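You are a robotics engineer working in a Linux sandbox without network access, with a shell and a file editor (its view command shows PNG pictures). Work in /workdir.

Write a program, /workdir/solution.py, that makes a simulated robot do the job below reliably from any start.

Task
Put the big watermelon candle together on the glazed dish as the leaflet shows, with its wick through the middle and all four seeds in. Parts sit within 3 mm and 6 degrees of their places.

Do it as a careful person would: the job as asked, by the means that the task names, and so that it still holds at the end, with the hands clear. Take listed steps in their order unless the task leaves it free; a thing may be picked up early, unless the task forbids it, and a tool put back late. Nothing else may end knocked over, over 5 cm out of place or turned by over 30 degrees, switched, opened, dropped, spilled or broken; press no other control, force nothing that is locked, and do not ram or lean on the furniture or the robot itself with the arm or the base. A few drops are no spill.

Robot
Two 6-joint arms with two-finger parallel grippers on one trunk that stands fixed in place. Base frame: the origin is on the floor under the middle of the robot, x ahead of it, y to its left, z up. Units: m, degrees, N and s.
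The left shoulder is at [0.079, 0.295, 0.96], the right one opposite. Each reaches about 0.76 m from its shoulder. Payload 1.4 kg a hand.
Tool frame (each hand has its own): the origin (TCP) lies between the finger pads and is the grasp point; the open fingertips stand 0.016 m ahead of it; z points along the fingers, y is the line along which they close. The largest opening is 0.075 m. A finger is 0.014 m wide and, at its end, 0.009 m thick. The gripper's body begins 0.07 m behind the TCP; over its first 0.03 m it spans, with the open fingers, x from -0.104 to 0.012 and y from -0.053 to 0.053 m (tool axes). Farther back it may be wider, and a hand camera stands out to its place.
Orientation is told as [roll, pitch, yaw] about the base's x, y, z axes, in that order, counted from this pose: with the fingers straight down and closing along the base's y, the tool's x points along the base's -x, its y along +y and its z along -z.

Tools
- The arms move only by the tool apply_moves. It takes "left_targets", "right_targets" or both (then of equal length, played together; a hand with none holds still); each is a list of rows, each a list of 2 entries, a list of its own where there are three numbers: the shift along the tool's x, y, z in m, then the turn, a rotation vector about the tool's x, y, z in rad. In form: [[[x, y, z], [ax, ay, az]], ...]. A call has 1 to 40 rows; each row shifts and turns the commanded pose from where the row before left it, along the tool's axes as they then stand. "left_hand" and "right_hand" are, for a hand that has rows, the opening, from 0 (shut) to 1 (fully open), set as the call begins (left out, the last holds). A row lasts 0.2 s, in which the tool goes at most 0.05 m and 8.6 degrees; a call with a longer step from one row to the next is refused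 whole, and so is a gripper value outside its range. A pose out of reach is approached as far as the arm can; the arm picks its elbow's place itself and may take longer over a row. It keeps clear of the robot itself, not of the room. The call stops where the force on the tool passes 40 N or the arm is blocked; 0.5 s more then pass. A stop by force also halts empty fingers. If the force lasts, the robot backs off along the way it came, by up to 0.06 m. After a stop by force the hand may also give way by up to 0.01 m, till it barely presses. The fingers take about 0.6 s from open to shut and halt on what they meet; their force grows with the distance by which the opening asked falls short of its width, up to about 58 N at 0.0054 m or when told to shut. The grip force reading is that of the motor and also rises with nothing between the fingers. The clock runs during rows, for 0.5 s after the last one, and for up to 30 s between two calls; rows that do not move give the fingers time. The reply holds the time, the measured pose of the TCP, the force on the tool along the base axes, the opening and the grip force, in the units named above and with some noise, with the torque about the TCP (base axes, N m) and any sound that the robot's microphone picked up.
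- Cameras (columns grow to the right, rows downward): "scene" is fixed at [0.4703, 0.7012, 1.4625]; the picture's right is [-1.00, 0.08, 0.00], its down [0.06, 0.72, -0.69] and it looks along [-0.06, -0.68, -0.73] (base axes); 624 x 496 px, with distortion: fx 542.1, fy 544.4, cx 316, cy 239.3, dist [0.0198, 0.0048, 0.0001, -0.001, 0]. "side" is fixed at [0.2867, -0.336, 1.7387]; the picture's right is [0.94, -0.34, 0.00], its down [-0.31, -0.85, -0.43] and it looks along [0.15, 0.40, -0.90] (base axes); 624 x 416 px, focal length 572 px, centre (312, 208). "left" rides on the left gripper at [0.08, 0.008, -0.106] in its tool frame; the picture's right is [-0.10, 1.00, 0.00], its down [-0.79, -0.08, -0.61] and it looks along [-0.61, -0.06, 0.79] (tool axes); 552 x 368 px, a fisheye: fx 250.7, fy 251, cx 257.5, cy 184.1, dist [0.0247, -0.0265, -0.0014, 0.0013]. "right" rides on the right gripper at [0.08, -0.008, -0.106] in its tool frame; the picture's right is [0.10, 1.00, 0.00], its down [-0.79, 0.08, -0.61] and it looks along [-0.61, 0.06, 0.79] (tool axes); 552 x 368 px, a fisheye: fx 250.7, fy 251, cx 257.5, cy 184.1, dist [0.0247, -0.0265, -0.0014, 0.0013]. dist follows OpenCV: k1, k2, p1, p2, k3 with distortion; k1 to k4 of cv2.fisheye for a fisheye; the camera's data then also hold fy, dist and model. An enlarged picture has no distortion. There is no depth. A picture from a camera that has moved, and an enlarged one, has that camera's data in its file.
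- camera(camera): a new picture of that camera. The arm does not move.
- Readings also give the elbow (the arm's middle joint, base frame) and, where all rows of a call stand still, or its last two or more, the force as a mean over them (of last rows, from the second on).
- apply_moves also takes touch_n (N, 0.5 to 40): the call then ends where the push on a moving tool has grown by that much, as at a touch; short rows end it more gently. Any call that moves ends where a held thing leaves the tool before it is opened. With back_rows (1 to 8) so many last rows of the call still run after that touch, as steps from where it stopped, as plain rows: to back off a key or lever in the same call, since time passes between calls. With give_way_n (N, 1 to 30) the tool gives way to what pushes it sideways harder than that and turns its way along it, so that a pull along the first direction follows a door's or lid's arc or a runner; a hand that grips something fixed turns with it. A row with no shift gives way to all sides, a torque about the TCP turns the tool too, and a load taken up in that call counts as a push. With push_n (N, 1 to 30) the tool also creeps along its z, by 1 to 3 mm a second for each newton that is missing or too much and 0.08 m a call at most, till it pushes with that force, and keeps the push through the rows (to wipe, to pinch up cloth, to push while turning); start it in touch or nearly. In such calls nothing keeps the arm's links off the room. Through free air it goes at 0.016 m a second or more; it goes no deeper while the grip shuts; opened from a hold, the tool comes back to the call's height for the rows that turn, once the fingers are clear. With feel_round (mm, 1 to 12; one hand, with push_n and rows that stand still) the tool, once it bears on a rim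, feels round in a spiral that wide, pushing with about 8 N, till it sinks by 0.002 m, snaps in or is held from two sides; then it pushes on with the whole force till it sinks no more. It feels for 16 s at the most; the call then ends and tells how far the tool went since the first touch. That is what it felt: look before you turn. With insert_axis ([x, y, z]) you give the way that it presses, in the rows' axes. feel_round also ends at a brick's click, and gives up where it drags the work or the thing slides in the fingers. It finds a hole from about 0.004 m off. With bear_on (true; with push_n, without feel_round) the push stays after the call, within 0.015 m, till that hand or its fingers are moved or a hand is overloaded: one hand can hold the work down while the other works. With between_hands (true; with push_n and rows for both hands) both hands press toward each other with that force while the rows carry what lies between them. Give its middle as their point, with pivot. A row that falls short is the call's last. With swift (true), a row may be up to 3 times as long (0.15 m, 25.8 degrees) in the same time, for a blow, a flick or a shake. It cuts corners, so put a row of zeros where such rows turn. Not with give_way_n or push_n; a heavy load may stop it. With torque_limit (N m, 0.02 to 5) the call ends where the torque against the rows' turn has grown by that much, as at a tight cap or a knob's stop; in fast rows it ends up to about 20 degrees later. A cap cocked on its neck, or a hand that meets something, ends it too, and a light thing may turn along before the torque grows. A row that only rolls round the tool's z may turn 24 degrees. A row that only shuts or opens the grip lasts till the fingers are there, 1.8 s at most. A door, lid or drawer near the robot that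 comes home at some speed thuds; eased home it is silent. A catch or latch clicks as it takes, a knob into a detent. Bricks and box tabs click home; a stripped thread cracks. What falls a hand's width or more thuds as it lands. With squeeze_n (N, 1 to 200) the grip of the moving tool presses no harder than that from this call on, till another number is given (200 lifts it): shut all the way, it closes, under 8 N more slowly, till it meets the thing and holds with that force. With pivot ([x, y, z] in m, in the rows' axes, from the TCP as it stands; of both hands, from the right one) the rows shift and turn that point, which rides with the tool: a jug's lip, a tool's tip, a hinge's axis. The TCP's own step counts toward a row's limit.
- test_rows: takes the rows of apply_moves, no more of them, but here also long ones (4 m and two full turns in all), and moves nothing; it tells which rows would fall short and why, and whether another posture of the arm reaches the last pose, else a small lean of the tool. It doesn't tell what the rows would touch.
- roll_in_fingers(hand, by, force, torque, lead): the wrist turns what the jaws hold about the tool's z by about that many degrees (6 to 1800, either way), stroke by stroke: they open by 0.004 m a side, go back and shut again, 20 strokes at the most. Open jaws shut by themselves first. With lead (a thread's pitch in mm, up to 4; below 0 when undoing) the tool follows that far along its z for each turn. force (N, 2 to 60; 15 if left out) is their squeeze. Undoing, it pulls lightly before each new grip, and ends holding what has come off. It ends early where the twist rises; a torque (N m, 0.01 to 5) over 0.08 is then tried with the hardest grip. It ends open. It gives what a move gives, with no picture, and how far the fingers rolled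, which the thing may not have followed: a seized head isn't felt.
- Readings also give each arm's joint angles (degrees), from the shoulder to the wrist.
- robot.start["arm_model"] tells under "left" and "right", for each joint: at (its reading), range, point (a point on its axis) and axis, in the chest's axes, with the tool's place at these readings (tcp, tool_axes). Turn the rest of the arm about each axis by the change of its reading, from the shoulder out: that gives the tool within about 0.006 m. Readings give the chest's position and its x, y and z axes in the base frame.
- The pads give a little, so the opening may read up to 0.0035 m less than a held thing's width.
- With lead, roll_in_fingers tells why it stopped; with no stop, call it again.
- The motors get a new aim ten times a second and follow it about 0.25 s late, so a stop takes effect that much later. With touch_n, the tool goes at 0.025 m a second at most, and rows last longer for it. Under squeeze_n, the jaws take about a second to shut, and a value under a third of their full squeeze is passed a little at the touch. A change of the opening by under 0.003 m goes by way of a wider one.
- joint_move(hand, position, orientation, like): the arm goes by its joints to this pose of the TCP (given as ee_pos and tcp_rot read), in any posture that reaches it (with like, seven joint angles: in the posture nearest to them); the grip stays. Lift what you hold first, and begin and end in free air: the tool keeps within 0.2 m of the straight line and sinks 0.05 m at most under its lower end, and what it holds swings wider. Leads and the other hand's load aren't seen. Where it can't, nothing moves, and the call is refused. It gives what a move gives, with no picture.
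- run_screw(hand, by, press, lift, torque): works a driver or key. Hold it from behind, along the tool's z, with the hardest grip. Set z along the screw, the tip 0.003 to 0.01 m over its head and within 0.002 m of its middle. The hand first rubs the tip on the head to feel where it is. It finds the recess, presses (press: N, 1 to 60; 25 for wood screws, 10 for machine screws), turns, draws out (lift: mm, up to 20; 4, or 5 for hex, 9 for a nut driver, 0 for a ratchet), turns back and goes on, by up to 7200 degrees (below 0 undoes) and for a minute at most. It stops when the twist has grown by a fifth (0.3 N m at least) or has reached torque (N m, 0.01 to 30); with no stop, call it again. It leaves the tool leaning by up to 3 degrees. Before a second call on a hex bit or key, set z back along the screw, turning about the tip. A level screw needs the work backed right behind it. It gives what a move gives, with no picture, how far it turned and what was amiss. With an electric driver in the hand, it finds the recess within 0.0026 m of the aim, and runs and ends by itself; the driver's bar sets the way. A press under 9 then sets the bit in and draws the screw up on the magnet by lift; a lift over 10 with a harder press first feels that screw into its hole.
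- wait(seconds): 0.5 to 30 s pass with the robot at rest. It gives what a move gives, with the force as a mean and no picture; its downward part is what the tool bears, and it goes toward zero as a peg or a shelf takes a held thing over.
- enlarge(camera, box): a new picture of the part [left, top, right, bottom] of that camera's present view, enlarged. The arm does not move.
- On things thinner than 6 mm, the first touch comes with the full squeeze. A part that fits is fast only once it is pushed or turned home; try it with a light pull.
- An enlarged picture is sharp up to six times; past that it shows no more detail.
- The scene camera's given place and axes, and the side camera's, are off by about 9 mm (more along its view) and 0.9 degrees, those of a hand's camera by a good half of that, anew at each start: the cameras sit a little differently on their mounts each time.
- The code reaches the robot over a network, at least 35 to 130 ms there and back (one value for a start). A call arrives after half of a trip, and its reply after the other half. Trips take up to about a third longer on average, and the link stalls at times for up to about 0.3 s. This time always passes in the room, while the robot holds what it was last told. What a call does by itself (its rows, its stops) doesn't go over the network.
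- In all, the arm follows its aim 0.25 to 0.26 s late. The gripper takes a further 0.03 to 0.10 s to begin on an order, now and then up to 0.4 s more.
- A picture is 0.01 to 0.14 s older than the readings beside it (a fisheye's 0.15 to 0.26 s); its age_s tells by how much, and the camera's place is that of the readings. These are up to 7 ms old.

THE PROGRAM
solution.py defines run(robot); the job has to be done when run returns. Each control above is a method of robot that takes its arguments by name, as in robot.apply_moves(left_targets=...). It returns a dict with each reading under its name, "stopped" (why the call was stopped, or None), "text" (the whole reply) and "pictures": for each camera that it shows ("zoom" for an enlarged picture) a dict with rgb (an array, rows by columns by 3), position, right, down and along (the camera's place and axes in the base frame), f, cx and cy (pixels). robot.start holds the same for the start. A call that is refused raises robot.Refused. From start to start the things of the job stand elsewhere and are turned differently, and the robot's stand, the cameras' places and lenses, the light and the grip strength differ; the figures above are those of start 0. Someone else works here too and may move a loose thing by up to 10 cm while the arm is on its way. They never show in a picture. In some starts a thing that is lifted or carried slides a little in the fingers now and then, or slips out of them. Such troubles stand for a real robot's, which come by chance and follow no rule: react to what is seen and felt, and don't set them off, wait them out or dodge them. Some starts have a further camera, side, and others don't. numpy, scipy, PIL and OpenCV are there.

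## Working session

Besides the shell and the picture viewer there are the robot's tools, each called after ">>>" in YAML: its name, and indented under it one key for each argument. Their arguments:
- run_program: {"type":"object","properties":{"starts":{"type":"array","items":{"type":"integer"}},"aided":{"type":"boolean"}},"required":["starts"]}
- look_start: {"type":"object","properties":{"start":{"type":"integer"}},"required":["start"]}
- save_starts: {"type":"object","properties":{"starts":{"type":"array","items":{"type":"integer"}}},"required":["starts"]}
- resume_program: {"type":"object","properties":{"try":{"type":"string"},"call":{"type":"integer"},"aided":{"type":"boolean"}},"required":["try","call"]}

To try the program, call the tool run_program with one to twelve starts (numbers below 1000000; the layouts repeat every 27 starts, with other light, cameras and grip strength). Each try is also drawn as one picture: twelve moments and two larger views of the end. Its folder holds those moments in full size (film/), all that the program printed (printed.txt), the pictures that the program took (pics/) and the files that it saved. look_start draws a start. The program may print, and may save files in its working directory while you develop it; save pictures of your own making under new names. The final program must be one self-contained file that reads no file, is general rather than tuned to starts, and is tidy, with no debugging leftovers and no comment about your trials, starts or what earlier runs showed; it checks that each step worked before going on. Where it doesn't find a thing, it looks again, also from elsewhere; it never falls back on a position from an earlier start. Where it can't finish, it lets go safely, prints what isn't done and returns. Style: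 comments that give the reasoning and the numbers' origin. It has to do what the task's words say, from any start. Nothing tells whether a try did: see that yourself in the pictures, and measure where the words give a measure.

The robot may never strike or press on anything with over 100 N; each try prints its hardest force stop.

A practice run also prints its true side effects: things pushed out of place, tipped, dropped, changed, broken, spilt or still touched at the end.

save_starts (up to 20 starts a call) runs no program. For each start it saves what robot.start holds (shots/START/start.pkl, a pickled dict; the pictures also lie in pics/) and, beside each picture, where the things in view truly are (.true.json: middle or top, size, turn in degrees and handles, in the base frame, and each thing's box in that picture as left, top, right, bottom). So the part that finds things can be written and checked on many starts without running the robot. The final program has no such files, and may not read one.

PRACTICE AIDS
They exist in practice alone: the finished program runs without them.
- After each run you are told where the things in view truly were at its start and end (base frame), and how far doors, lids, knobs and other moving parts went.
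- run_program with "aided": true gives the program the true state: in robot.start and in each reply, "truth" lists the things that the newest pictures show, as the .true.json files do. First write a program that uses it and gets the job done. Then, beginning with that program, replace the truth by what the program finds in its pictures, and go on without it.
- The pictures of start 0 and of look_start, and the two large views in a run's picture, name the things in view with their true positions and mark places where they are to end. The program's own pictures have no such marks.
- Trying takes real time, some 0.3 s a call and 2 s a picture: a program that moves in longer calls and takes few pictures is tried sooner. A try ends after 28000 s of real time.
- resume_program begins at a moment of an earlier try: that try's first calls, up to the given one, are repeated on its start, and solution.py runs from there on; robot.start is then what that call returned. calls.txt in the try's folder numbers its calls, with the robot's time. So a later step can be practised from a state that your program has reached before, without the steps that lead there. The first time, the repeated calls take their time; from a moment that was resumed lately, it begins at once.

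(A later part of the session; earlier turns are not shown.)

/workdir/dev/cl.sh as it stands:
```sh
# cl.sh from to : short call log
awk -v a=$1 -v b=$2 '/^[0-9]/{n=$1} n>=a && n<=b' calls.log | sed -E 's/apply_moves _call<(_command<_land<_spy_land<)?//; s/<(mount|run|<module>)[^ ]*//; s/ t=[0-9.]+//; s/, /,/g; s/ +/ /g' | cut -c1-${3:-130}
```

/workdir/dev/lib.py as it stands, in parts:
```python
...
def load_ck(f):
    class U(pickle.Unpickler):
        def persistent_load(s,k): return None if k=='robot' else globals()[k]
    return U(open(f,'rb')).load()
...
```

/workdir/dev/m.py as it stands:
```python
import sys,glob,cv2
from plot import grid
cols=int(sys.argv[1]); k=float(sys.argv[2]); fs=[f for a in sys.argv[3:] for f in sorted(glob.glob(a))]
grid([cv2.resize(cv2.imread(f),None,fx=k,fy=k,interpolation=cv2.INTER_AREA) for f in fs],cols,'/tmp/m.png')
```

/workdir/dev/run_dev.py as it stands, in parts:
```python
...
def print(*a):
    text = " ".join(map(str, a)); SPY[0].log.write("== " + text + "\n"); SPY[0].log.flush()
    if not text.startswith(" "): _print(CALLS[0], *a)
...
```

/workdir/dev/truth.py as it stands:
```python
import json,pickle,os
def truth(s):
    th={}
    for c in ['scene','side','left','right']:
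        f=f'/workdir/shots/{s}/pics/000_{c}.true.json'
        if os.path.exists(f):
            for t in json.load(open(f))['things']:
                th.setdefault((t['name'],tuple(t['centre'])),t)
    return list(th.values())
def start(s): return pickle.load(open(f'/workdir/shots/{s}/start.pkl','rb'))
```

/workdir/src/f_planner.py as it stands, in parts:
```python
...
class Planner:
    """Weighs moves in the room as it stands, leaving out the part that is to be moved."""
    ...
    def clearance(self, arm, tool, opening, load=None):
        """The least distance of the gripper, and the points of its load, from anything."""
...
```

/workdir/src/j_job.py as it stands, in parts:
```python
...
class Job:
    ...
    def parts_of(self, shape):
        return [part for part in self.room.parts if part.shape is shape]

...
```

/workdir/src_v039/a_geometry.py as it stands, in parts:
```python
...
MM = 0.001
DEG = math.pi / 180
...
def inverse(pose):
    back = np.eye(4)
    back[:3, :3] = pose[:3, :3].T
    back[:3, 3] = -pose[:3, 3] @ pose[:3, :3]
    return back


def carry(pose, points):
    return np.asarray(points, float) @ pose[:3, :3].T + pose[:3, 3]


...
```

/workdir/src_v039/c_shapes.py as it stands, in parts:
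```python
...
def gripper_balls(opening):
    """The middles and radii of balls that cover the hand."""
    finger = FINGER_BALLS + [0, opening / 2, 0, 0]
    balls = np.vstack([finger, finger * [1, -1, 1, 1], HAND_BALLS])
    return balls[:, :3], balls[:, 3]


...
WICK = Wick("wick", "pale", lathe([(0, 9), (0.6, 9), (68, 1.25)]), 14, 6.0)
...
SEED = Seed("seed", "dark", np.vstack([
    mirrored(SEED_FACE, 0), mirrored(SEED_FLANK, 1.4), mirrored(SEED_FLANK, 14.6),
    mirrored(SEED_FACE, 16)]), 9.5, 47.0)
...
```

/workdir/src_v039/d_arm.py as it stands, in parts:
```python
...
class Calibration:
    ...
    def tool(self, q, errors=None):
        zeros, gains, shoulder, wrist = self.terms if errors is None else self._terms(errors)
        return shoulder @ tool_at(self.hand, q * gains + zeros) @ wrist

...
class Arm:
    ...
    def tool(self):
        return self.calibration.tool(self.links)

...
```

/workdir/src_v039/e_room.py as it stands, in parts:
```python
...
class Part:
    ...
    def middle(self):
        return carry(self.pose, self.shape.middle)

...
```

```bash
cd /workdir/runs/040_start539; sh ../../dev/cl.sh 349 452 120 | grep -v "^ turn" | grep -v -E "joint_move|glide|camera look" | cut -c1-125; ls fit_04[345]*.jpg | grep -v -E "dish|stuck" | tr '\n' ' '
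```

```text
350 open_to<take<move_one<_spy_move<advance left n=3 p=[0.4481,0.119,0.9188] F=[1.2,-0.9,1.1] w=0.038 g=0.2 
354 enlarge zoom<_close_in<take<move_one<_spy_move<advance 
== the seed is not where it was seen
356 open_to<withdraw<recover<advance<_spy_advance left n=3 p=[0.6417,0.0836,0.7869] F=[-0.5,-0.1,0.0] w=0.0472 g=0.2 
358 open_to<views<examine<bring_map_up_to_date<advance left n=3 p=[0.6376,0.0845,0.7813] F=[2.4,-0.4,-0.8] w=0.0748 g=0.
363 enlarge zoom<examine<bring_map_up_to_date<advance<_spy_advance<build 
368 enlarge zoom<examine<bring_map_up_to_date<advance<_spy_advance<build 
== move seed
370 open_to<take<move_one<_spy_move<advance left n=3 p=[0.6166,0.1032,0.8033] F=[1.7,-0.6,-0.2] w=0.0378 g=0.0 
375 enlarge zoom<_close_in<take<move_one<_spy_move<advance 
376 step<settle left n=18 p=[0.6387,0.0828,0.7657] F=[4.7,-2.8,-0.7] w=0.0378 g=0.0 
377 enlarge zoom<_close_in<take<move_one<_spy_move<advance 
378 open_to<take<move_one<_spy_move<advance left n=3 p=[0.6387,0.0829,0.7657] F=[6.4,-2.5,-0.6] w=0.0138 g=5.3 
379 open_to<take<move_one<_spy_move<advance left n=3 p=[0.6387,0.0829,0.7657] F=[5.5,-1.7,0.1] w=0.0131 g=28.6 
380 step<rise left n=13 p=[0.6392,0.0841,0.7857] F=[2.4,-1.0,-0.8] w=0.0131 g=27.8 
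384 step<reaches left n=11 p=[0.3412,-0.0227,0.7755] F=[0.9,-1.5,-0.6] w=0.013 g=27.6 
385 sink<sink_till_borne left n=10 p=[0.3409,-0.0209,0.7715] F=[0.7,-1.4,1.8] w=0.013 g=27.6 
386 sink<sink_till_borne left n=10 p=[0.3401,-0.0212,0.7709] F=[-0.2,1.4,2.7] w=0.013 g=27.9 
== short -1.4 [-0.1 0.6 -1.4 0. 0.2 0.2]
387 open_to<withdraw<let_go<put_down<move_one left n=3 p=[0.3403,-0.021,0.771] F=[-0.2,-0.5,0.9] w=0.0221 g=0.1 
388 step<rise left n=13 p=[0.3391,-0.019,0.791] F=[0.3,-1.5,0.2] w=0.0221 g=0.0 
389 open_to<views<examine<bring_map_up_to_date<advance left n=3 p=[0.3393,-0.0188,0.791] F=[-0.5,0.2,0.1] w=0.0753 g=0.1
393 enlarge zoom<examine<bring_map_up_to_date<advance<_spy_advance<build 
396 enlarge zoom<examine<bring_map_up_to_date<advance<_spy_advance<build 
== move seed
398 open_to<take<move_one<_spy_move<advance left n=3 p=[0.3439,-0.0156,0.8164] F=[0.4,-0.4,1.7] w=0.0323 g=0.1 
402 enlarge zoom<_close_in<take<move_one<_spy_move<advance 
403 step<settle left n=17 p=[0.3451,-0.0115,0.7672] F=[-0.2,-0.3,1.0] w=0.0323 g=0.0 
404 enlarge zoom<_close_in<take<move_one<_spy_move<advance 
405 open_to<take<move_one<_spy_move<advance left n=3 p=[0.3452,-0.0115,0.7674] F=[0.3,-0.2,-1.0] w=0.0069 g=36.8 
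406 step<rise left n=13 p=[0.3436,-0.01,0.7838] F=[2.2,-1.4,-1.0] w=0.0069 g=36.8 
407 enlarge zoom<take<move_one<_spy_move<advance<_spy_advance 
411 enlarge zoom<_line_up<put<move_one<_spy_move<advance 
412 step<settle left n=12 p=[0.4191,0.1365,0.8453] F=[1.4,-1.2,0.3] w=0.0069 g=38.1 
413 step<settle left n=9 p=[0.4196,0.1375,0.8454] F=[0.7,-0.1,0.0] w=0.0069 g=37.2 
414 sink<_swing_in left n=12 p=[0.4172,0.1391,0.8373] F=[-0.7,-0.3,0.2] w=0.0069 g=37.5 
== short 2.5 [-0.9 1.1 2.5 0.3 0.8 -1.2]
415 open_to<withdraw<let_go<put<move_one left n=3 p=[0.4172,0.1388,0.8374] F=[-0.7,0.3,-1.5] w=0.0162 g=0.1 
416 step<rise left n=13 p=[0.4174,0.1395,0.8554] F=[1.5,-0.8,-0.3] w=0.0162 g=0.0 
417 enlarge zoom<check_seats<move_one<_spy_move<advance<_spy_advance 
== seed ('0.90',array([ 0.5,-0.1, 0. ,-0.1, 0.1, 1.2]))
418 open_to<views<check_seats<finish_off<advance left n=3 p=[0.4174,0.1396,0.8554] F=[0.6,-0.7,0.4] w=0.0748 g=0.1 
422 enlarge zoom<check_seats<finish_off<advance<_spy_advance<build 
== heart ('0.88',array([ 0.1, 0.9, 0.1, 0. ,-0.1,-0.3]))
424 open_to<centre<finish_off<advance<_spy_advance left n=3 p=[0.4347,0.1275,0.8905] F=[-0.5,-0.6,-0.8] w=0.0748 g=0.1 
427 enlarge zoom<centre<finish_off<advance<_spy_advance<build 
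== heart ('0.86',array([-0. , 0.9, 0.1,-0.1,-0. ,-0. ]))
428 step<settle left n=18 p=[0.4324,0.1247,0.8233] F=[0.1,-0.3,0.3] w=0.0748 g=0.2 
429 step<settle left n=12 p=[0.4326,0.1245,0.8234] F=[3.0,-2.5,0.1] w=0.0748 g=0.1 
430 step<settle left n=12 p=[0.4326,0.1246,0.8234] F=[4.1,-1.3,0.5] w=0.0748 g=0.1 
431 step<settle left n=12 p=[0.4321,0.1245,0.8233] F=[2.3,-0.6,-0.9] w=0.0748 g=0.0 
432 step<settle left n=12 p=[0.432,0.1251,0.8233] F=[0.0,0.4,-0.3] w=0.0748 g=0.0 
433 step<settle left n=12 p=[0.4323,0.1249,0.8233] F=[1.2,0.4,0.2] w=0.0748 g=0.1 
434 step<settle left n=12 p=[0.4323,0.1249,0.8235] F=[2.6,-0.3,-0.4] w=0.0748 g=0.0 
435 open_to<centre<finish_off<advance<_spy_advance left n=3 p=[0.4322,0.1249,0.8235] F=[0.9,0.2,-0.7] w=0.0564 g=15.2 
436 open_to<withdraw<centre<finish_off<advance left n=3 p=[0.4323,0.1251,0.8236] F=[2.4,-0.2,-0.6] w=0.0657 g=0.0 
437 step<rise left n=16 p=[0.4318,0.1255,0.8573] F=[-1.7,-0.2,-1.2] w=0.0657 g=0.1 
438 open_to<views<check_seats<finish_off<advance left n=3 p=[0.4322,0.1255,0.8574] F=[-1.2,0.1,-1.9] w=0.0749 g=0.1 
442 enlarge zoom<check_seats<finish_off<advance<_spy_advance<build 
== heart ('0.87',array([-0.7,-0.3, 0.1, 0. ,-0. , 0. ]))
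445 enlarge zoom<check_seats<advance<_spy_advance<build 
== wick ('1.00',array([-0.6, 0. , 0. ,-0.1,-0.1,-0. ]))
== seed ('0.85',array([-0.4,-0.5, 0. , 0. ,-0.1,-0.3]))
== seed ('0.91',array([ 0.3, 0.4,-0. , 0. ,-0.3,-1. ]))
== seed ('0.75',array([-0.9,-0.3,-0. ,-0.1,-0.2, 9.5]))
== seed None
448 enlarge zoom<check_seats<advance<_spy_advance<build 
== seed ('0.91',array([ 0.7, 0.1,-0. ,-0.1,-0.3, 0.3]))
== seed None
451 enlarge zoom<check_seats<advance<_spy_advance<build 
== seed None
== not in place: seed
fit_0442_0319_pith_seated_fit.jpg fit_0442_0320_heart_seated_fit.jpg fit_0445_0324_pith_seated_fit.jpg fit_0445_0325_wick_seated_fit.jpg fit_0445_0327_heart_seated_fit.jpg fit_0445_0328_seed_seated_fit.jpg fit_0445_0332_heart_seated_fit.jpg fit_0445_0333_seed_seated_fit.jpg fit_0445_0337_heart_seated_fit.jpg fit_0445_0338_seed_seated_fit.jpg fit_0445_0342_heart_seated_fit.jpg fit_0445_0343_seed_seated_fit.jpg fit_0448_0349_heart_seated_fit.jpg fit_0448_0350_seed_seated_fit.jpg fit_0448_0354_heart_seated_fit.jpg fit_0448_0355_seed_seated_fit.jpg fit_0451_0361_heart_seated_fit.jpg fit_0451_0362_seed_seated_fit.jpg fit_0457_0368_pith_seated_fit.jpg fit_0457_0369_wick_seated_fit.jpg fit_0457_0371_heart_seated_fit.jpg fit_0457_0372_seed_seated_fit.jpg fit_0457_0376_heart_seated_fit.jpg fit_0457_0377_seed_seated_fit.jpg fit_0457_0381_heart_seated_fit.jpg fit_0457_0382_seed_seated_fit.jpg 
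```

```bash
cd /workdir/runs/040_start539; sh ../../dev/cl.sh 423 437 130; python3 ../../dev/m.py 4 0.75 'fit_0422*heart*.jpg' 'fit_0427*heart*.jpg' 'fit_0442*heart*.jpg' 'fit_0445_0343*.jpg' 'fit_0448_0355*.jpg' 'fit_0451_0362*.jpg' 'fit_0417*seed_seated*.jpg';  cat > /tmp/a.py <<'EOF'
import sys; sys.path.insert(0,'/workdir/dev')
from lib import *
for n in (417,422,427,442,445):
    f=sorted(glob.glob(f'/workdir/runs/040_start539/fit_0{n}*.pkl'))[0]
    F=pickle.load(open(f,'rb')); print(n,[(t['name'][4:9],t['centre'],t['tilt'],t['yaw']) for t in F['truth'] if 'seed' in t['name'] or 'heart' in t['name']])
EOF
cd ../../dev; python3 /tmp/a.py
```

```text
423 joint_move take_aim<centre<finish_off<advance<_spy_advance<build 
424 open_to<centre<finish_off<advance<_spy_advance left n=3 p=[0.4347,0.1275,0.8905] F=[-0.5,-0.6,-0.8] w=0.0748 g=0.1 
425 glide<_travel left n=7 p=[0.4327,0.1244,0.8741] F=[1.6,-1.3,0.9] w=0.0748 g=0.0 
 turn -0.5 0.2 3.4 -3.8 0.3 0.5 miss 0.03 -0.13 0.12 -0.13 -0.21 0.07 mm [-0.1 -0.5 0.3]
426 glide<_travel left n=7 p=[0.4316,0.1257,0.8596] F=[-0.8,1.2,0.2] w=0.0748 g=0.0 
 turn -0.1 0.8 2.2 -2.9 0.2 -0.0 miss 0.13 -0.49 0.63 -0.24 -0.22 -0.15 mm [-1. 1. 0.9]
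427 enlarge zoom<centre<finish_off<advance<_spy_advance<build 
== heart ('0.86',array([-0. , 0.9, 0.1,-0.1,-0. ,-0. ]))
428 step<settle left n=18 p=[0.4324,0.1247,0.8233] F=[0.1,-0.3,0.3] w=0.0748 g=0.2 
 turn 0.0 5.0 0.0 -2.9 0.0 0.7 miss -0.03 -0.12 0.18 -0.04 -0.01 0.06 mm [-0.6 -0.1 0.2]
429 step<settle left n=12 p=[0.4326,0.1245,0.8234] F=[3.0,-2.5,0.1] w=0.0748 g=0.1 
 turn 0.0 0.0 0.0 0.0 0.0 -0.7 miss -0.04 0.00 -0.03 -0.01 -0.00 -0.03 mm [ 0.1 -0.3 0.1]
430 step<settle left n=12 p=[0.4326,0.1246,0.8234] F=[4.1,-1.3,0.5] w=0.0748 g=0.1 
 turn 0.0 0.0 0.0 0.0 0.0 -0.7 miss 0.00 -0.00 0.01 0.00 0.00 -0.08 mm [-0. 0.1 -0. ]
431 step<settle left n=12 p=[0.4321,0.1245,0.8233] F=[2.3,-0.6,-0.9] w=0.0748 g=0.0 
 turn 0.0 0.0 0.0 0.0 0.0 0.7 miss -0.01 -0.03 0.09 -0.01 -0.00 0.15 mm [-0.4 0. -0.1]
432 step<settle left n=12 p=[0.432,0.1251,0.8233] F=[0.0,0.4,-0.3] w=0.0748 g=0.0 
 turn 0.0 0.0 0.0 0.0 0.0 -0.7 miss 0.04 -0.01 0.03 0.05 0.01 0.09 mm [-0.2 0.4 -0. ]
433 step<settle left n=12 p=[0.4323,0.1249,0.8233] F=[1.2,0.4,0.2] w=0.0748 g=0.1 
 turn 0.0 0.0 0.0 -0.7 0.0 0.0 miss -0.01 0.01 -0.03 0.21 -0.00 0.00 mm [-0.7 0.3 0.2]
434 step<settle left n=12 p=[0.4323,0.1249,0.8235] F=[2.6,-0.3,-0.4] w=0.0748 g=0.0 
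 turn 0.0 0.0 0.0 0.0 0.0 -0.7 miss -0.02 -0.02 -0.00 0.02 -0.00 -0.09 mm [-0. -0.1 0.2]
435 open_to<centre<finish_off<advance<_spy_advance left n=3 p=[0.4322,0.1249,0.8235] F=[0.9,0.2,-0.7] w=0.0564 g=15.2 
436 open_to<withdraw<centre<finish_off<advance left n=3 p=[0.4323,0.1251,0.8236] F=[2.4,-0.2,-0.6] w=0.0657 g=0.0 
437 step<rise left n=16 p=[0.4318,0.1255,0.8573] F=[-1.7,-0.2,-1.2] w=0.0657 g=0.1 
 turn 0.0 -2.1 -4.4 6.7 0.0 -0.4 miss -0.01 0.23 -0.04 -0.01 0.00 0.13 mm [-0.2 -0.1 -1.4]
417 [('melon', [0.436, 0.132, 0.789], 0, -80.0), ('seed', [0.421, 0.142, 0.817], 0, 146.0), ('seed', [0.446, 0.147, 0.817], 0, 53.0), ('seed', [0.45, 0.123, 0.819], 46, -15.0), ('seed', [0.426, 0.117, 0.817], 0, -126.0)]
422 [('melon', [0.436, 0.132, 0.789], 0, -80.0), ('seed', [0.421, 0.142, 0.817], 0, 146.0), ('seed', [0.446, 0.147, 0.817], 0, 53.0), ('seed', [0.45, 0.123, 0.819], 46, -15.0), ('seed', [0.426, 0.117, 0.817], 0, -126.0)]
427 [('melon', [0.436, 0.132, 0.789], 0, -80.0), ('seed', [0.421, 0.142, 0.817], 0, 146.0), ('seed', [0.446, 0.147, 0.817], 0, 53.0), ('seed', [0.45, 0.123, 0.819], 46, -15.0), ('seed', [0.426, 0.117, 0.817], 0, -126.0)]
442 [('melon', [0.435, 0.13, 0.789], 0, -80.0), ('seed', [0.421, 0.141, 0.817], 0, 146.0), ('seed', [0.445, 0.145, 0.817], 0, 54.0), ('seed', [0.45, 0.122, 0.819], 48, -16.0), ('seed', [0.425, 0.116, 0.817], 0, -125.0)]
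445 [('melon', [0.435, 0.13, 0.789], 0, -80.0), ('seed', [0.421, 0.141, 0.817], 0, 146.0), ('seed', [0.445, 0.145, 0.817], 0, 54.0), ('seed', [0.45, 0.122, 0.819], 48, -16.0), ('seed', [0.425, 0.116, 0.817], 0, -125.0)]
```

View /tmp/m.png

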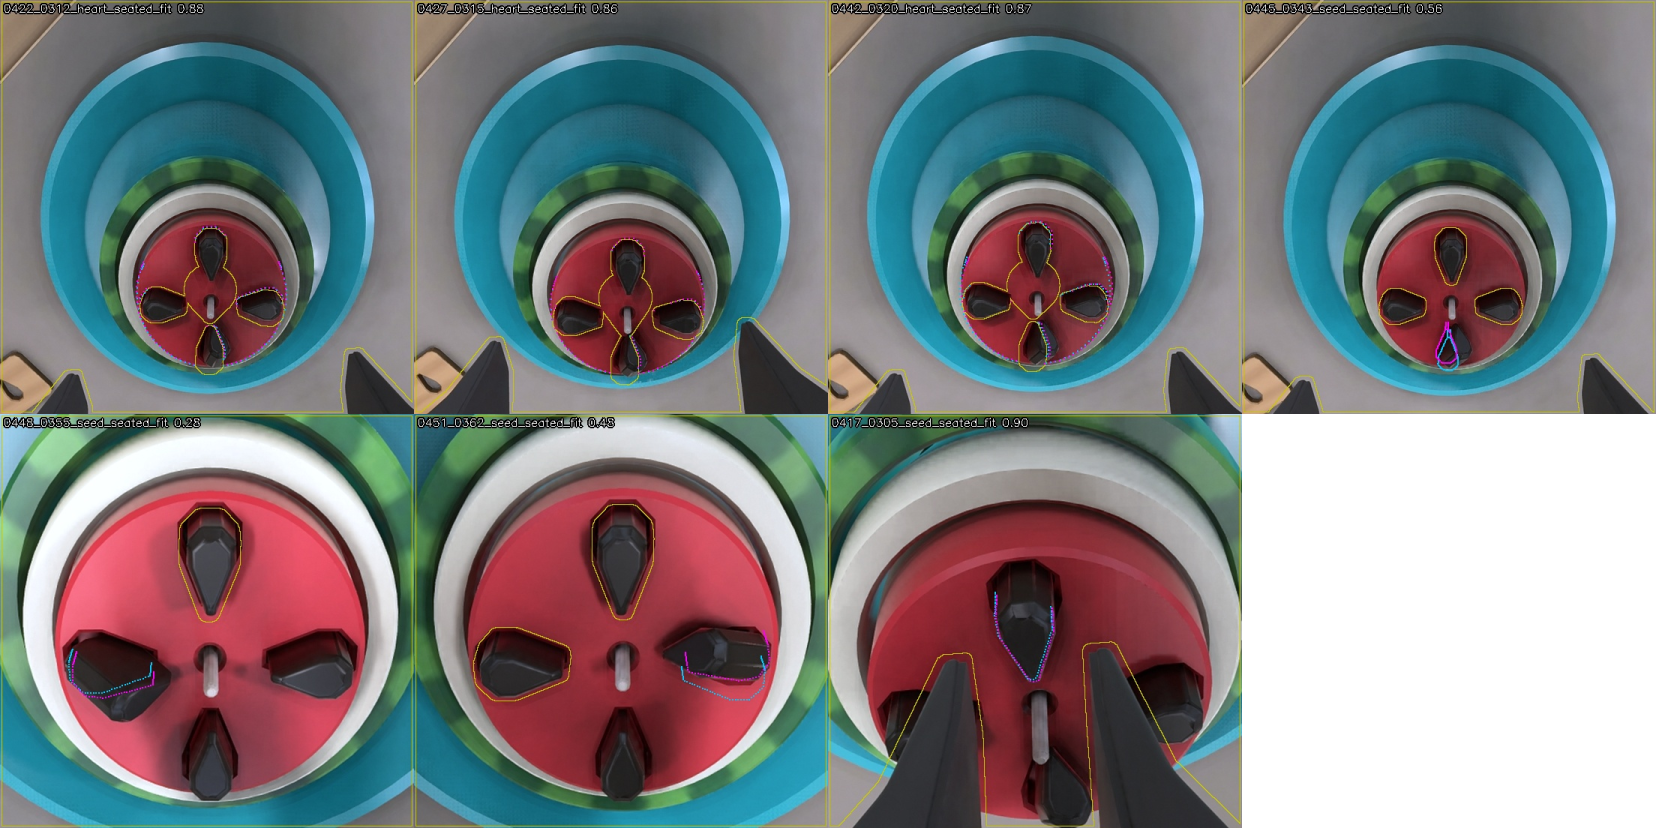

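```bash
cd /workdir/runs/040_start539; cat > /tmp/a.py <<'EOF'
import sys; sys.path.insert(0,'/workdir/dev')
from lib import *
last=None
for f in sorted(glob.glob(f'/workdir/runs/039_start539/fit_034*.pkl'))+sorted(glob.glob(f'/workdir/runs/040_start539/fit_0[34]*.pkl')):
    n=int(f.split('fit_')[1][:4])
    if n>418 or n==last: continue
    last=n; F=pickle.load(open(f,'rb')); print(n,[(t['centre'],t['tilt'],t['yaw']) for t in F['truth'] if 'seed' in t['name'] and t['centre'][2]>.8 and t['centre'][0]>.44 and t['centre'][1]<.13])
EOF
(cd ../../dev; python3 /tmp/a.py); sh ../../dev/cl.sh 349 375 130 | grep -v "^ turn"; ls pics | sed -n 1,14p
```

```text
343 [([0.451, 0.121, 0.817], 0, -37.0)]
347 [([0.451, 0.121, 0.817], 0, -37.0)]
348 [([0.451, 0.121, 0.817], 0, -37.0)]
354 [([0.451, 0.123, 0.819], 46, -16.0)]
362 [([0.451, 0.123, 0.819], 46, -16.0)]
363 [([0.451, 0.123, 0.819], 46, -16.0)]
367 [([0.451, 0.123, 0.819], 46, -16.0)]
368 [([0.451, 0.123, 0.819], 46, -16.0)]
375 [([0.451, 0.123, 0.819], 46, -16.0)]
377 [([0.451, 0.123, 0.819], 46, -16.0)]
393 [([0.451, 0.123, 0.819], 46, -15.0)]
395 [([0.451, 0.123, 0.819], 46, -15.0)]
396 [([0.451, 0.123, 0.819], 46, -15.0)]
401 [([0.451, 0.123, 0.819], 46, -15.0)]
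402 [([0.451, 0.123, 0.819], 46, -15.0)]
404 [([0.451, 0.123, 0.819], 46, -15.0)]
407 [([0.451, 0.123, 0.819], 46, -15.0)]
411 [([0.451, 0.123, 0.819], 46, -15.0)]
417 [([0.45, 0.123, 0.819], 46, -15.0)]
349 joint_move take_aim<take<move_one<_spy_move<advance<_spy_advance 
350 open_to<take<move_one<_spy_move<advance left n=3 p=[0.4481,0.119,0.9188] F=[1.2,-0.9,1.1] w=0.038 g=0.2 
351 glide<_travel left n=26 p=[0.647,0.0831,0.7998] F=[-2.2,0.9,-0.1] w=0.038 g=0.0 
352 glide<_travel left n=8 p=[0.64,0.0838,0.7848] F=[-7.0,3.6,-0.6] w=0.038 g=0.0 
353 camera look<look<_close_in<take<move_one<_spy_move 
354 enlarge zoom<_close_in<take<move_one<_spy_move<advance 
== the seed is not where it was seen
355 joint_move take_aim<recover<advance<_spy_advance<build 
356 open_to<withdraw<recover<advance<_spy_advance left n=3 p=[0.6417,0.0836,0.7869] F=[-0.5,-0.1,0.0] w=0.0472 g=0.2 
357 joint_move take_aim<recover<advance<_spy_advance<build 
358 open_to<views<examine<bring_map_up_to_date<advance left n=3 p=[0.6376,0.0845,0.7813] F=[2.4,-0.4,-0.8] w=0.0748 g=0.1 
359 glide<_travel left n=9 p=[0.6397,0.0851,0.845] F=[-2.0,0.4,0.1] w=0.0748 g=0.0 
360 glide<_travel left n=25 p=[0.6084,0.0896,0.8359] F=[2.8,-2.4,-0.1] w=0.0748 g=0.0 
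361 glide<_travel left n=8 p=[0.6081,0.0891,0.8022] F=[3.8,-2.4,-0.3] w=0.0748 g=0.0 
362 camera look<look<examine<bring_map_up_to_date<advance<_spy_advance 
363 enlarge zoom<examine<bring_map_up_to_date<advance<_spy_advance<build 
364 glide<_travel left n=8 p=[0.6097,0.0911,0.849] F=[-0.6,1.0,-1.3] w=0.0748 g=0.0 
365 glide<_travel left n=34 p=[0.618,0.1028,0.8511] F=[1.5,0.0,-0.6] w=0.0748 g=0.1 
366 glide<_travel left n=8 p=[0.6157,0.1036,0.8021] F=[-2.2,0.7,-1.3] w=0.0748 g=0.1 
367 camera look<look<examine<bring_map_up_to_date<advance<_spy_advance 
368 enlarge zoom<examine<bring_map_up_to_date<advance<_spy_advance<build 
== move seed
369 joint_move take_aim<take<move_one<_spy_move<advance<_spy_advance 
370 open_to<take<move_one<_spy_move<advance left n=3 p=[0.6166,0.1032,0.8033] F=[1.7,-0.6,-0.2] w=0.0378 g=0.0 
371 glide<_travel left n=7 p=[0.6166,0.1044,0.8126] F=[2.5,-0.4,-0.1] w=0.0378 g=0.0 
372 glide<_travel left n=17 p=[0.6388,0.0833,0.8119] F=[5.8,-2.1,-0.8] w=0.0378 g=0.1 
373 glide<_travel left n=8 p=[0.6391,0.082,0.7824] F=[3.1,-1.6,0.1] w=0.0378 g=0.0 
374 camera look<look<_close_in<take<move_one<_spy_move 
375 enlarge zoom<_close_in<take<move_one<_spy_move<advance 
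1001_right.json
1001_right.png
1003_right.json
1003_right.png
1005_right.json
1005_right.png
1007_right.json
1007_right.png
1009_right.json
1009_right.png
1011_right.json
1011_right.png
1015_right.json
1015_right.png
```

```bash
cd /workdir/dev; cat > /tmp/a.py <<'EOF'
import sys; sys.path.insert(0,'/workdir/dev')
from lib import *
job,_,_=load_ck('/workdir/runs/040_start539/ck_0354.pkl'); room=job.room; arm=job.arms[0]
L=[l for l in pickle.load(open('/workdir/runs/040_start539/lands.pkl','rb')) if 350<l['call']<381]
seeds=[p for p in job.parts_of(SEED) if p.base]; s=max(seeds,key=lambda p:p.middle[0]-p.middle[1]); top=carry(s.pose,[0,0,SEED.height])
wick=job.parts_of(WICK)[0]
P=Planner(room,job.arms,None); print(top)
for l in L:
    if l['call'] not in (351,352,373,376): continue
    print(l['call'],l['q']/DEG)
    for sh in ((0,.2,.4,.6,.8,1) if l['call']==351 else (1,)):
        q=l['q0']+sh*(l['q']-l['q0']); tool=arm.calibration.tool(q)
        m,r=gripper_balls(.038); pts=carry(tool,m); c=room.clearance(pts,P.posts)-r
        print('  ',sh,'seed top in tool',carry(inverse(tool),top)/MM,'wick top',carry(inverse(tool),carry(wick.pose,[0,0,WICK.height]))/MM,'clear',round(c.min()/MM,1),m[c.argmin()]/MM)
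EOF
python3 /tmp/a.py; cd ../runs/040_start539; ls film | head -20; head -8 calls.txt; python3 -c "
from PIL import Image; print(Image.open('film.png').size)"
```

```text
[0.43 0.13 0.82]
351 [-23.19  70.04  41.33  33.55  18.98  32.51]
   0 seed top in tool [-0.32 -1.13 91.57] wick top [ 10.32 -15.96  87.28] clear 71.3 [  7. -19.  16.]
   0.2 seed top in tool [ 20.55 -42.59  60.88] wick top [ 35.29 -52.4   54.71] clear 47.4 [  7. -28.  16.]
   0.4 seed top in tool [ 62.24 -57.    19.04] wick top [ 78.91 -60.48  11.2 ] clear 55.3 [  7. -28.  16.]
   0.6 seed top in tool [105.51 -38.04 -30.77] wick top [121.49 -34.85 -40.04] clear 63.8 [  87.    0. -118.]
   0.8 seed top in tool [130.88   8.95 -85.02] wick top [143.55  18.07 -95.41] clear 24.2 [  87.    0. -118.]
   1 seed top in tool [ 125.06   68.7  -140.1 ] wick top [ 132.27   81.91 -151.28] clear 29.4 [ 7. 19. 16.]
352 [-23.42  68.25  48.4   28.3   19.21  32.93]
   1 seed top in tool [ 110.16   66.89 -147.78] wick top [ 117.3    80.15 -158.95] clear 17.1 [ 7. 19. 16.]
373 [-23.62  69.15  46.9   29.47  19.23  32.8 ]
   1 seed top in tool [ 109.61   67.93 -147.82] wick top [ 116.94   81.16 -158.89] clear 14.6 [ 7. 19. 16.]
376 [-23.54  69.43  50.58  24.86  19.51  34.58]
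   1 seed top in tool [  94.9    70.35 -162.21] wick top [ 101.63   83.83 -173.37] clear 0.5 [ 7. 28. 16.]
00_0s.png
01_62s.png
02_172s.png
03_275s.png
04_429s.png
05_835s.png
06_1031s.png
07_1419s.png
08_1747s.png
09_2177s.png
10_3004s.png
11_3123s.png
1 0.8 s joint_move
2 2.0 s apply_moves
3 5.4 s apply_moves
4 6.1 s joint_move
5 7.3 s apply_moves
6 9.7 s apply_moves
7 13.3 s apply_moves
8 13.3 s camera
(1280, 1000)
```

```bash
cd /workdir; ls; wc -l src/*.py; cat src/c_shapes.py
```

```text
__pycache__
dev
pics
runs
shots
solution.py
src
src_v024
src_v025b
src_v031
src_v033
src_v038
src_v039
start0
   190 src/a_geometry.py
   275 src/b_vision.py
   241 src/c_shapes.py
   325 src/d_arm.py
   159 src/e_room.py
   353 src/f_planner.py
   126 src/g_spot.py
   363 src/h_eyes.py
   290 src/i_hands.py
   394 src/j_job.py
    15 src/z_run.py
  2731 total
# ---------------------------------------------------------------------------------------------
# Shapes. Sizes were measured on enlarged pictures; tables are in millimetres.
# ---------------------------------------------------------------------------------------------

TABLE_TOP, BOARD_TOP = 0.730, 0.739
# The following are counted from the middle of the board's top; the board is square to the robot.
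BOARD_HALF = np.array([0.155, 0.350])
DISH_ON_BOARD = np.array([-0.050, 0.0, 0.0])
RACK_SOLID = box((-0.066, -0.034), (-0.307, -0.127), (0.0, 0.005))
RACK_HOLES = box((-0.050,), (-0.150, -0.195, -0.240, -0.285), (0.0,))  # tips toward the robot
TABLE_NEAR, TABLE_RIGHT, TABLE_LEFT = -0.183, -0.610, 0.415  # a wall stands at the right end
LEAFLET_FOOT, LEAFLET_HALF, LEAFLET_SLOPE = 0.195, 0.28, 60 * DEG  # the half includes its play
LEAFLET_LIP = 0.010  # its face would meet the table so far before the wood is seen to end

# One finger's outline as the hand's camera sees it (tool axes, y from the pad outward): down its
# back to the tip, across the tip, and up the front edge of the pad.
FINGER_LINE = np.array([[5.9, 19.9, -40.1], [6.0, 8.2, -12.5], [5.8, 7.6, -9.9], [5.7, 3.0, 15.8],
                        [6.2, 1.9, 16.0], [5.3, 0, 16.1], [-6.2, 0, 15.9], [-29.7, 0, -15.2]]) * MM
# Cuts through a finger from the tip up: z, its front and back x, and its thickness.
FINGER_CUTS = np.array([[16.1, -6.2, 6.1, 3.0], [-11, -26.5, 6.1, 7.8], [-35, -54, 6.3, 18.4],
                        [-52, -102, 6.4, 26], [-66, -102, 6.5, 32]]) * MM
# What a finger touches things with is bulkier: a stack of blocks, as felt on a table's edge.
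# For each, the z of its end, its front x and its thickness.
FINGER_BLOCKS = np.array([[16, -7, 9], [4, -32, 11], [-14, -54, 19], [-35, -62, 26],
                          [-48, -102, 32]]) * MM
FINGER_TIP, TIP_HALF_WIDTH = 16 * MM, 7 * MM
TIPS = (0, 0, FINGER_TIP)
GRIPPER_BODY = box((-0.104, 0.012), (-0.053, 0.053), (-0.100, -0.070))


def lowest_tip(tool):
    return carry(tool, box((-TIP_HALF_WIDTH, TIP_HALF_WIDTH), (0,), (FINGER_TIP,)))[:, 2].min()


def finger_edges(eye):
    """The edges of the fully open fingers."""
    edges = []
    for side in (1, -1):
        line = (FINGER_LINE + [0, MAX_OPENING / 2, 0]) * [1, side, 1]
        inside = np.array([0.006, side * MAX_OPENING / 2, -0.02])
        edges.append(Edge(line[:6], inside - [0, side * 2 * MM, 0], "dark", 0.7 * MM, False))
        edges.append(Edge(line[5:], inside + [0, side * 10 * MM, 0], "dark", 1.5 * MM, False))
    return edges


def gripper_solids(opening):
    """Convex pieces of the gripper that stand in the camera's view."""
    cuts = [box((front, back), (opening / 2, opening / 2 + thick), (z,))
            for z, front, back, thick in FINGER_CUTS]
    return [GRIPPER_BODY] + [np.vstack(cuts[i:i + 2]) * [1, side, 1]
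                             for i in range(len(cuts) - 1) for side in (1, -1)]


def finger_balls():
    """Balls along the ends of a finger's blocks: x, y from the pad, z and the radius.

    On the two blocks that come close to things they are mere points, to keep the corners.
    """
    balls = []
    for (end, front, thickness), radius in zip(FINGER_BLOCKS, np.array([0, 0, 4, 6, 8]) * MM):
        first, last = front + radius, TIP_HALF_WIDTH - radius
        count = 2 + int((last - first) / (7.5 * MM + 2 * radius))
        balls += [(x, y, end - radius, radius) for y in (radius, thickness - radius)
                  for x in np.linspace(first, last, count)]
    return np.array(balls)


FINGER_BALLS = finger_balls()
# The gripper's body, its camera and the wrist.
HAND_BALLS = np.array([(x, y, -86, 25) for x in (-88, -60, -32, -4) for y in (-38, 0, 38)] + [
    (87, 0, -118, 28), (40, 0, -115, 25), (-44, 0, -130, 48), (-44, 0, -185, 55)]) * MM


def gripper_balls(opening):
    """The middles and radii of balls that cover the hand."""
    finger = FINGER_BALLS + [0, opening / 2, 0, 0]
    balls = np.vstack([finger, finger * [1, -1, 1, 1], HAND_BALLS])
    return balls[:, :3], balls[:, 3]


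def lathe(profile):
    return np.vstack([circle(radius * MM, height * MM) for height, radius in profile])


def ring(radius, height, material, spacing=2.5 * MM):
    return Edge(circle(radius * MM, height * MM), [0, 0, height * MM], material, spacing)


class Shape:
    """A part's form in its own frame, whose origin is the middle of its underside.

    The fingertips reach 'depth' under its top: a little less than it will stand out of the
    candle, so that they stay clear when it goes in. 'seat' is the height of its underside in
    the part that it goes on.
    """

    is_round = True
    lean = 0.0
    fallen = ()               # the attitudes in which it can lie on its side
    notches = range(-20, 21)  # the pitches to its axis at which it can be held, in PITCH_STEPs

    def __init__(self, name, material, solid, depth=0.0, seat=0.0):
        self.name, self.material, self.solid = name, material, solid
        self.depth, self.seat = depth * MM, seat * MM
        self.height, self.radius = solid[:, 2].max(), length(solid[:, :2]).max()
        self.middle = np.array([0, 0, self.height / 2])

    def edges(self, eye):
        return [outline(self.solid, eye, self.material, self.radius / 14)]

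    def grips(self, closing):
        """Where fingers that close along this way across the axis hold it, and how wide it is."""
        return [(np.zeros(3), 2 * self.radius)]

    def lying_tilt(self, pose):
        """The tilt at which it is laid down after it was found fallen at the pose."""
        return tilt_of(pose)

    def looks_alike(self, pose, other):
        """Whether its outline is the same at two poses, up to the cameras' errors."""
        here, there = carry(pose, self.solid), carry(other, self.solid)
        step = there.mean(0) - here.mean(0)
        farthest = length(here[:, None] + step - there).min(1).max()
        return length(step) < 5 * MM and farthest < 0.3 * self.radius


class Shell(Shape):
    """A bowl too wide for the gripper, so it is held by the rim.

    Where the wall slopes inside, the bowl droops till that side lies nearly flat on the pad. So
    the fingers lean as much from the start.
    """

    notches = range(8)  # beyond these, the inner finger's step or its back would meet the rim

    def __init__(self, name, material, profile, hollow, lean, depth, seat):
        super().__init__(name, material, lathe(profile), depth, seat)
        self.hollow = hollow * MM  # the inner radius where the fingertip bears on the wall
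        self.lean = lean * DEG

    def grips(self, closing):
        return [(side * closing * (self.radius + self.hollow) / 2, self.radius - self.hollow)
                for side in (1, -1)]


class Pith(Shell):
    fallen = (spin("y", 72.6 * DEG),)  # on its cone

    def edges(self, eye):
        """Its flank is nearly as grey as the board, so the edges of its rim are used as well."""
        if eye[2] < self.height + 0.01:
            return super().edges(eye)
        near_rim = ring(35.5, 48, "pale")
        near_rim.only(np.sum(near_rim.outward * unit(eye - near_rim.points), 1) > 0.2)
        return super().edges(eye) + [near_rim, ring(30.7, 48, "pale").around_hollow()]


def mirrored(half, height):
    """A closed outline from the corners on its +y side."""
    half = np.array([(x, y, height) for x, y in half])
    return np.vstack([half, half[::-1] * [1, -1, 1]]) * MM


class Heart(Shape):
    POCKET = mirrored([(9.7, 1.6), (19.7, 5.4), (23.8, 5.4), (27.0, 2.2)], 53.5)
    POCKET_RADIUS = 18.35 * MM
    fallen = (spin("y", 74.7 * DEG),)  # on its cone

    def pocket_edges(self):
        return [Edge(self.POCKET, self.POCKET.mean(0), "lit red", 1.5 * MM).around_hollow()
                .moved(spin("z", k * math.pi / 2)) for k in range(4)]


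class Wick(Shape):
    STICK, DISC = 1.25 * MM, 9 * MM  # radii

    def edges(self, eye):
        stick = outline(lathe([(8, 1.25), (68, 1.25)]), eye, "pale", 2 * MM)
        return [ring(8.8, 0.6, "pale", 1.2 * MM), stick.only(stick.points[:, 2] > 0.012)]

    def grips(self, closing):
        return [(np.zeros(3), 2 * self.STICK)]

    def lying_tilt(self, pose):
        return math.pi / 2 + math.asin((self.DISC - self.STICK) / self.height)


class Seed(Shape):
    """A drop-shaped prism; x points to its tip, and it has two parallel flats behind its middle."""

    is_round = False
    FLATS = np.array([-2.8 * MM, 0, 0])
    NARROWEST = 7.5 * MM  # from a long flank across
    # On a long flank, a flat, a bevel, its end or its blunt tip, by the bearings of these faces.
    fallen = tuple(spin("y", 90 * DEG) @ spin("z", -face * DEG) for face in (69.4, 90, 135, 180, 0))

    def edges(self, eye):
        """Seen from its tip, the glossy flanks mirror the ground: only its cap and tip are dark."""
        view = unit(eye - self.middle)
        pieces = [self.solid]
        if view[0] > 0.2 and 0.36 * view[0] + 0.93 * abs(view[1]) < 0.33:  # along a flank's normal
            pieces = [self.solid[self.solid[:, 2] > 14 * MM], self.solid[self.solid[:, 0] > 6 * MM]]
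        return [outline(points, eye, "dark", 0.5 * MM) for points in pieces]

    def grips(self, closing):
        across = self.solid @ closing
        middle = closing * (across.max() + across.min()) / 2
        return [(self.FLATS if abs(closing[1]) > 0.95 else middle, np.ptp(across))]


SEED_FLANK = np.array([(7.0, 0.56), (-1.6, 3.95), (-5.05, 3.95), (-7.3, 1.6)])
SEED_FACE = 0.78 * SEED_FLANK  # inside the chamfer

DISH = Shape("dish", "teal", lathe([(1, 60), (19.5, 78), (21, 75)]))
RIND = Shell("rind", "green", [(0, 28.2), (4, 31.5), (8, 35.4), (13, 38.4), (18, 40.7), (24, 43),
                               (30, 44), (36, 45), (43, 45), (44, 44)], 35.8, 12, 7, 9.5)
PITH = Pith("pith", "pale", [(0, 25.3), (35.7, 36.5), (47, 36.5), (48, 35.7)], 30.4, 0, 8, 7.0)
WICK = Wick("wick", "pale", lathe([(0, 9), (0.6, 9), (68, 1.25)]), 14, 6.0)
HEART = Heart("heart", "red", lathe([(0, 19.2), (34, 28.5), (52.6, 28.5), (53.5, 27.7)]), 9.5, 6.5)
SEED = Seed("seed", "dark", np.vstack([
    mirrored(SEED_FACE, 0), mirrored(SEED_FLANK, 1.4), mirrored(SEED_FLANK, 14.6),
    mirrored(SEED_FACE, 16)]), 9.5, 47.0)


def leaflet_edges(eye):
    """Where the table's wood ends at the leaflet's foot."""
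    return [Edge([[0, -0.15, 0], [0, 0.15, 0]], [-1.0, 0, 0], "wood", 5 * MM, False)]


def board_edges(eye):
    """The landmarks for the calibration: the board's rim and the rack on it."""
    edges = []
    half = BOARD_HALF - 0.5 * MM  # the top edge is eased
    for axis, side in itertools.product((0, 1), (1, -1)):
        ends = np.zeros((2, 3))
        ends[:, axis] = side * half[axis]
        ends[:, 1 - axis] = np.array([1, -1]) * (half[1 - axis] - 0.02)  # short of the corners
        edges.append(Edge(ends, np.zeros(3), "grey", 7 * MM, False))
    return edges + [outline(RACK_SOLID, eye, "wood", 8 * MM)]
```

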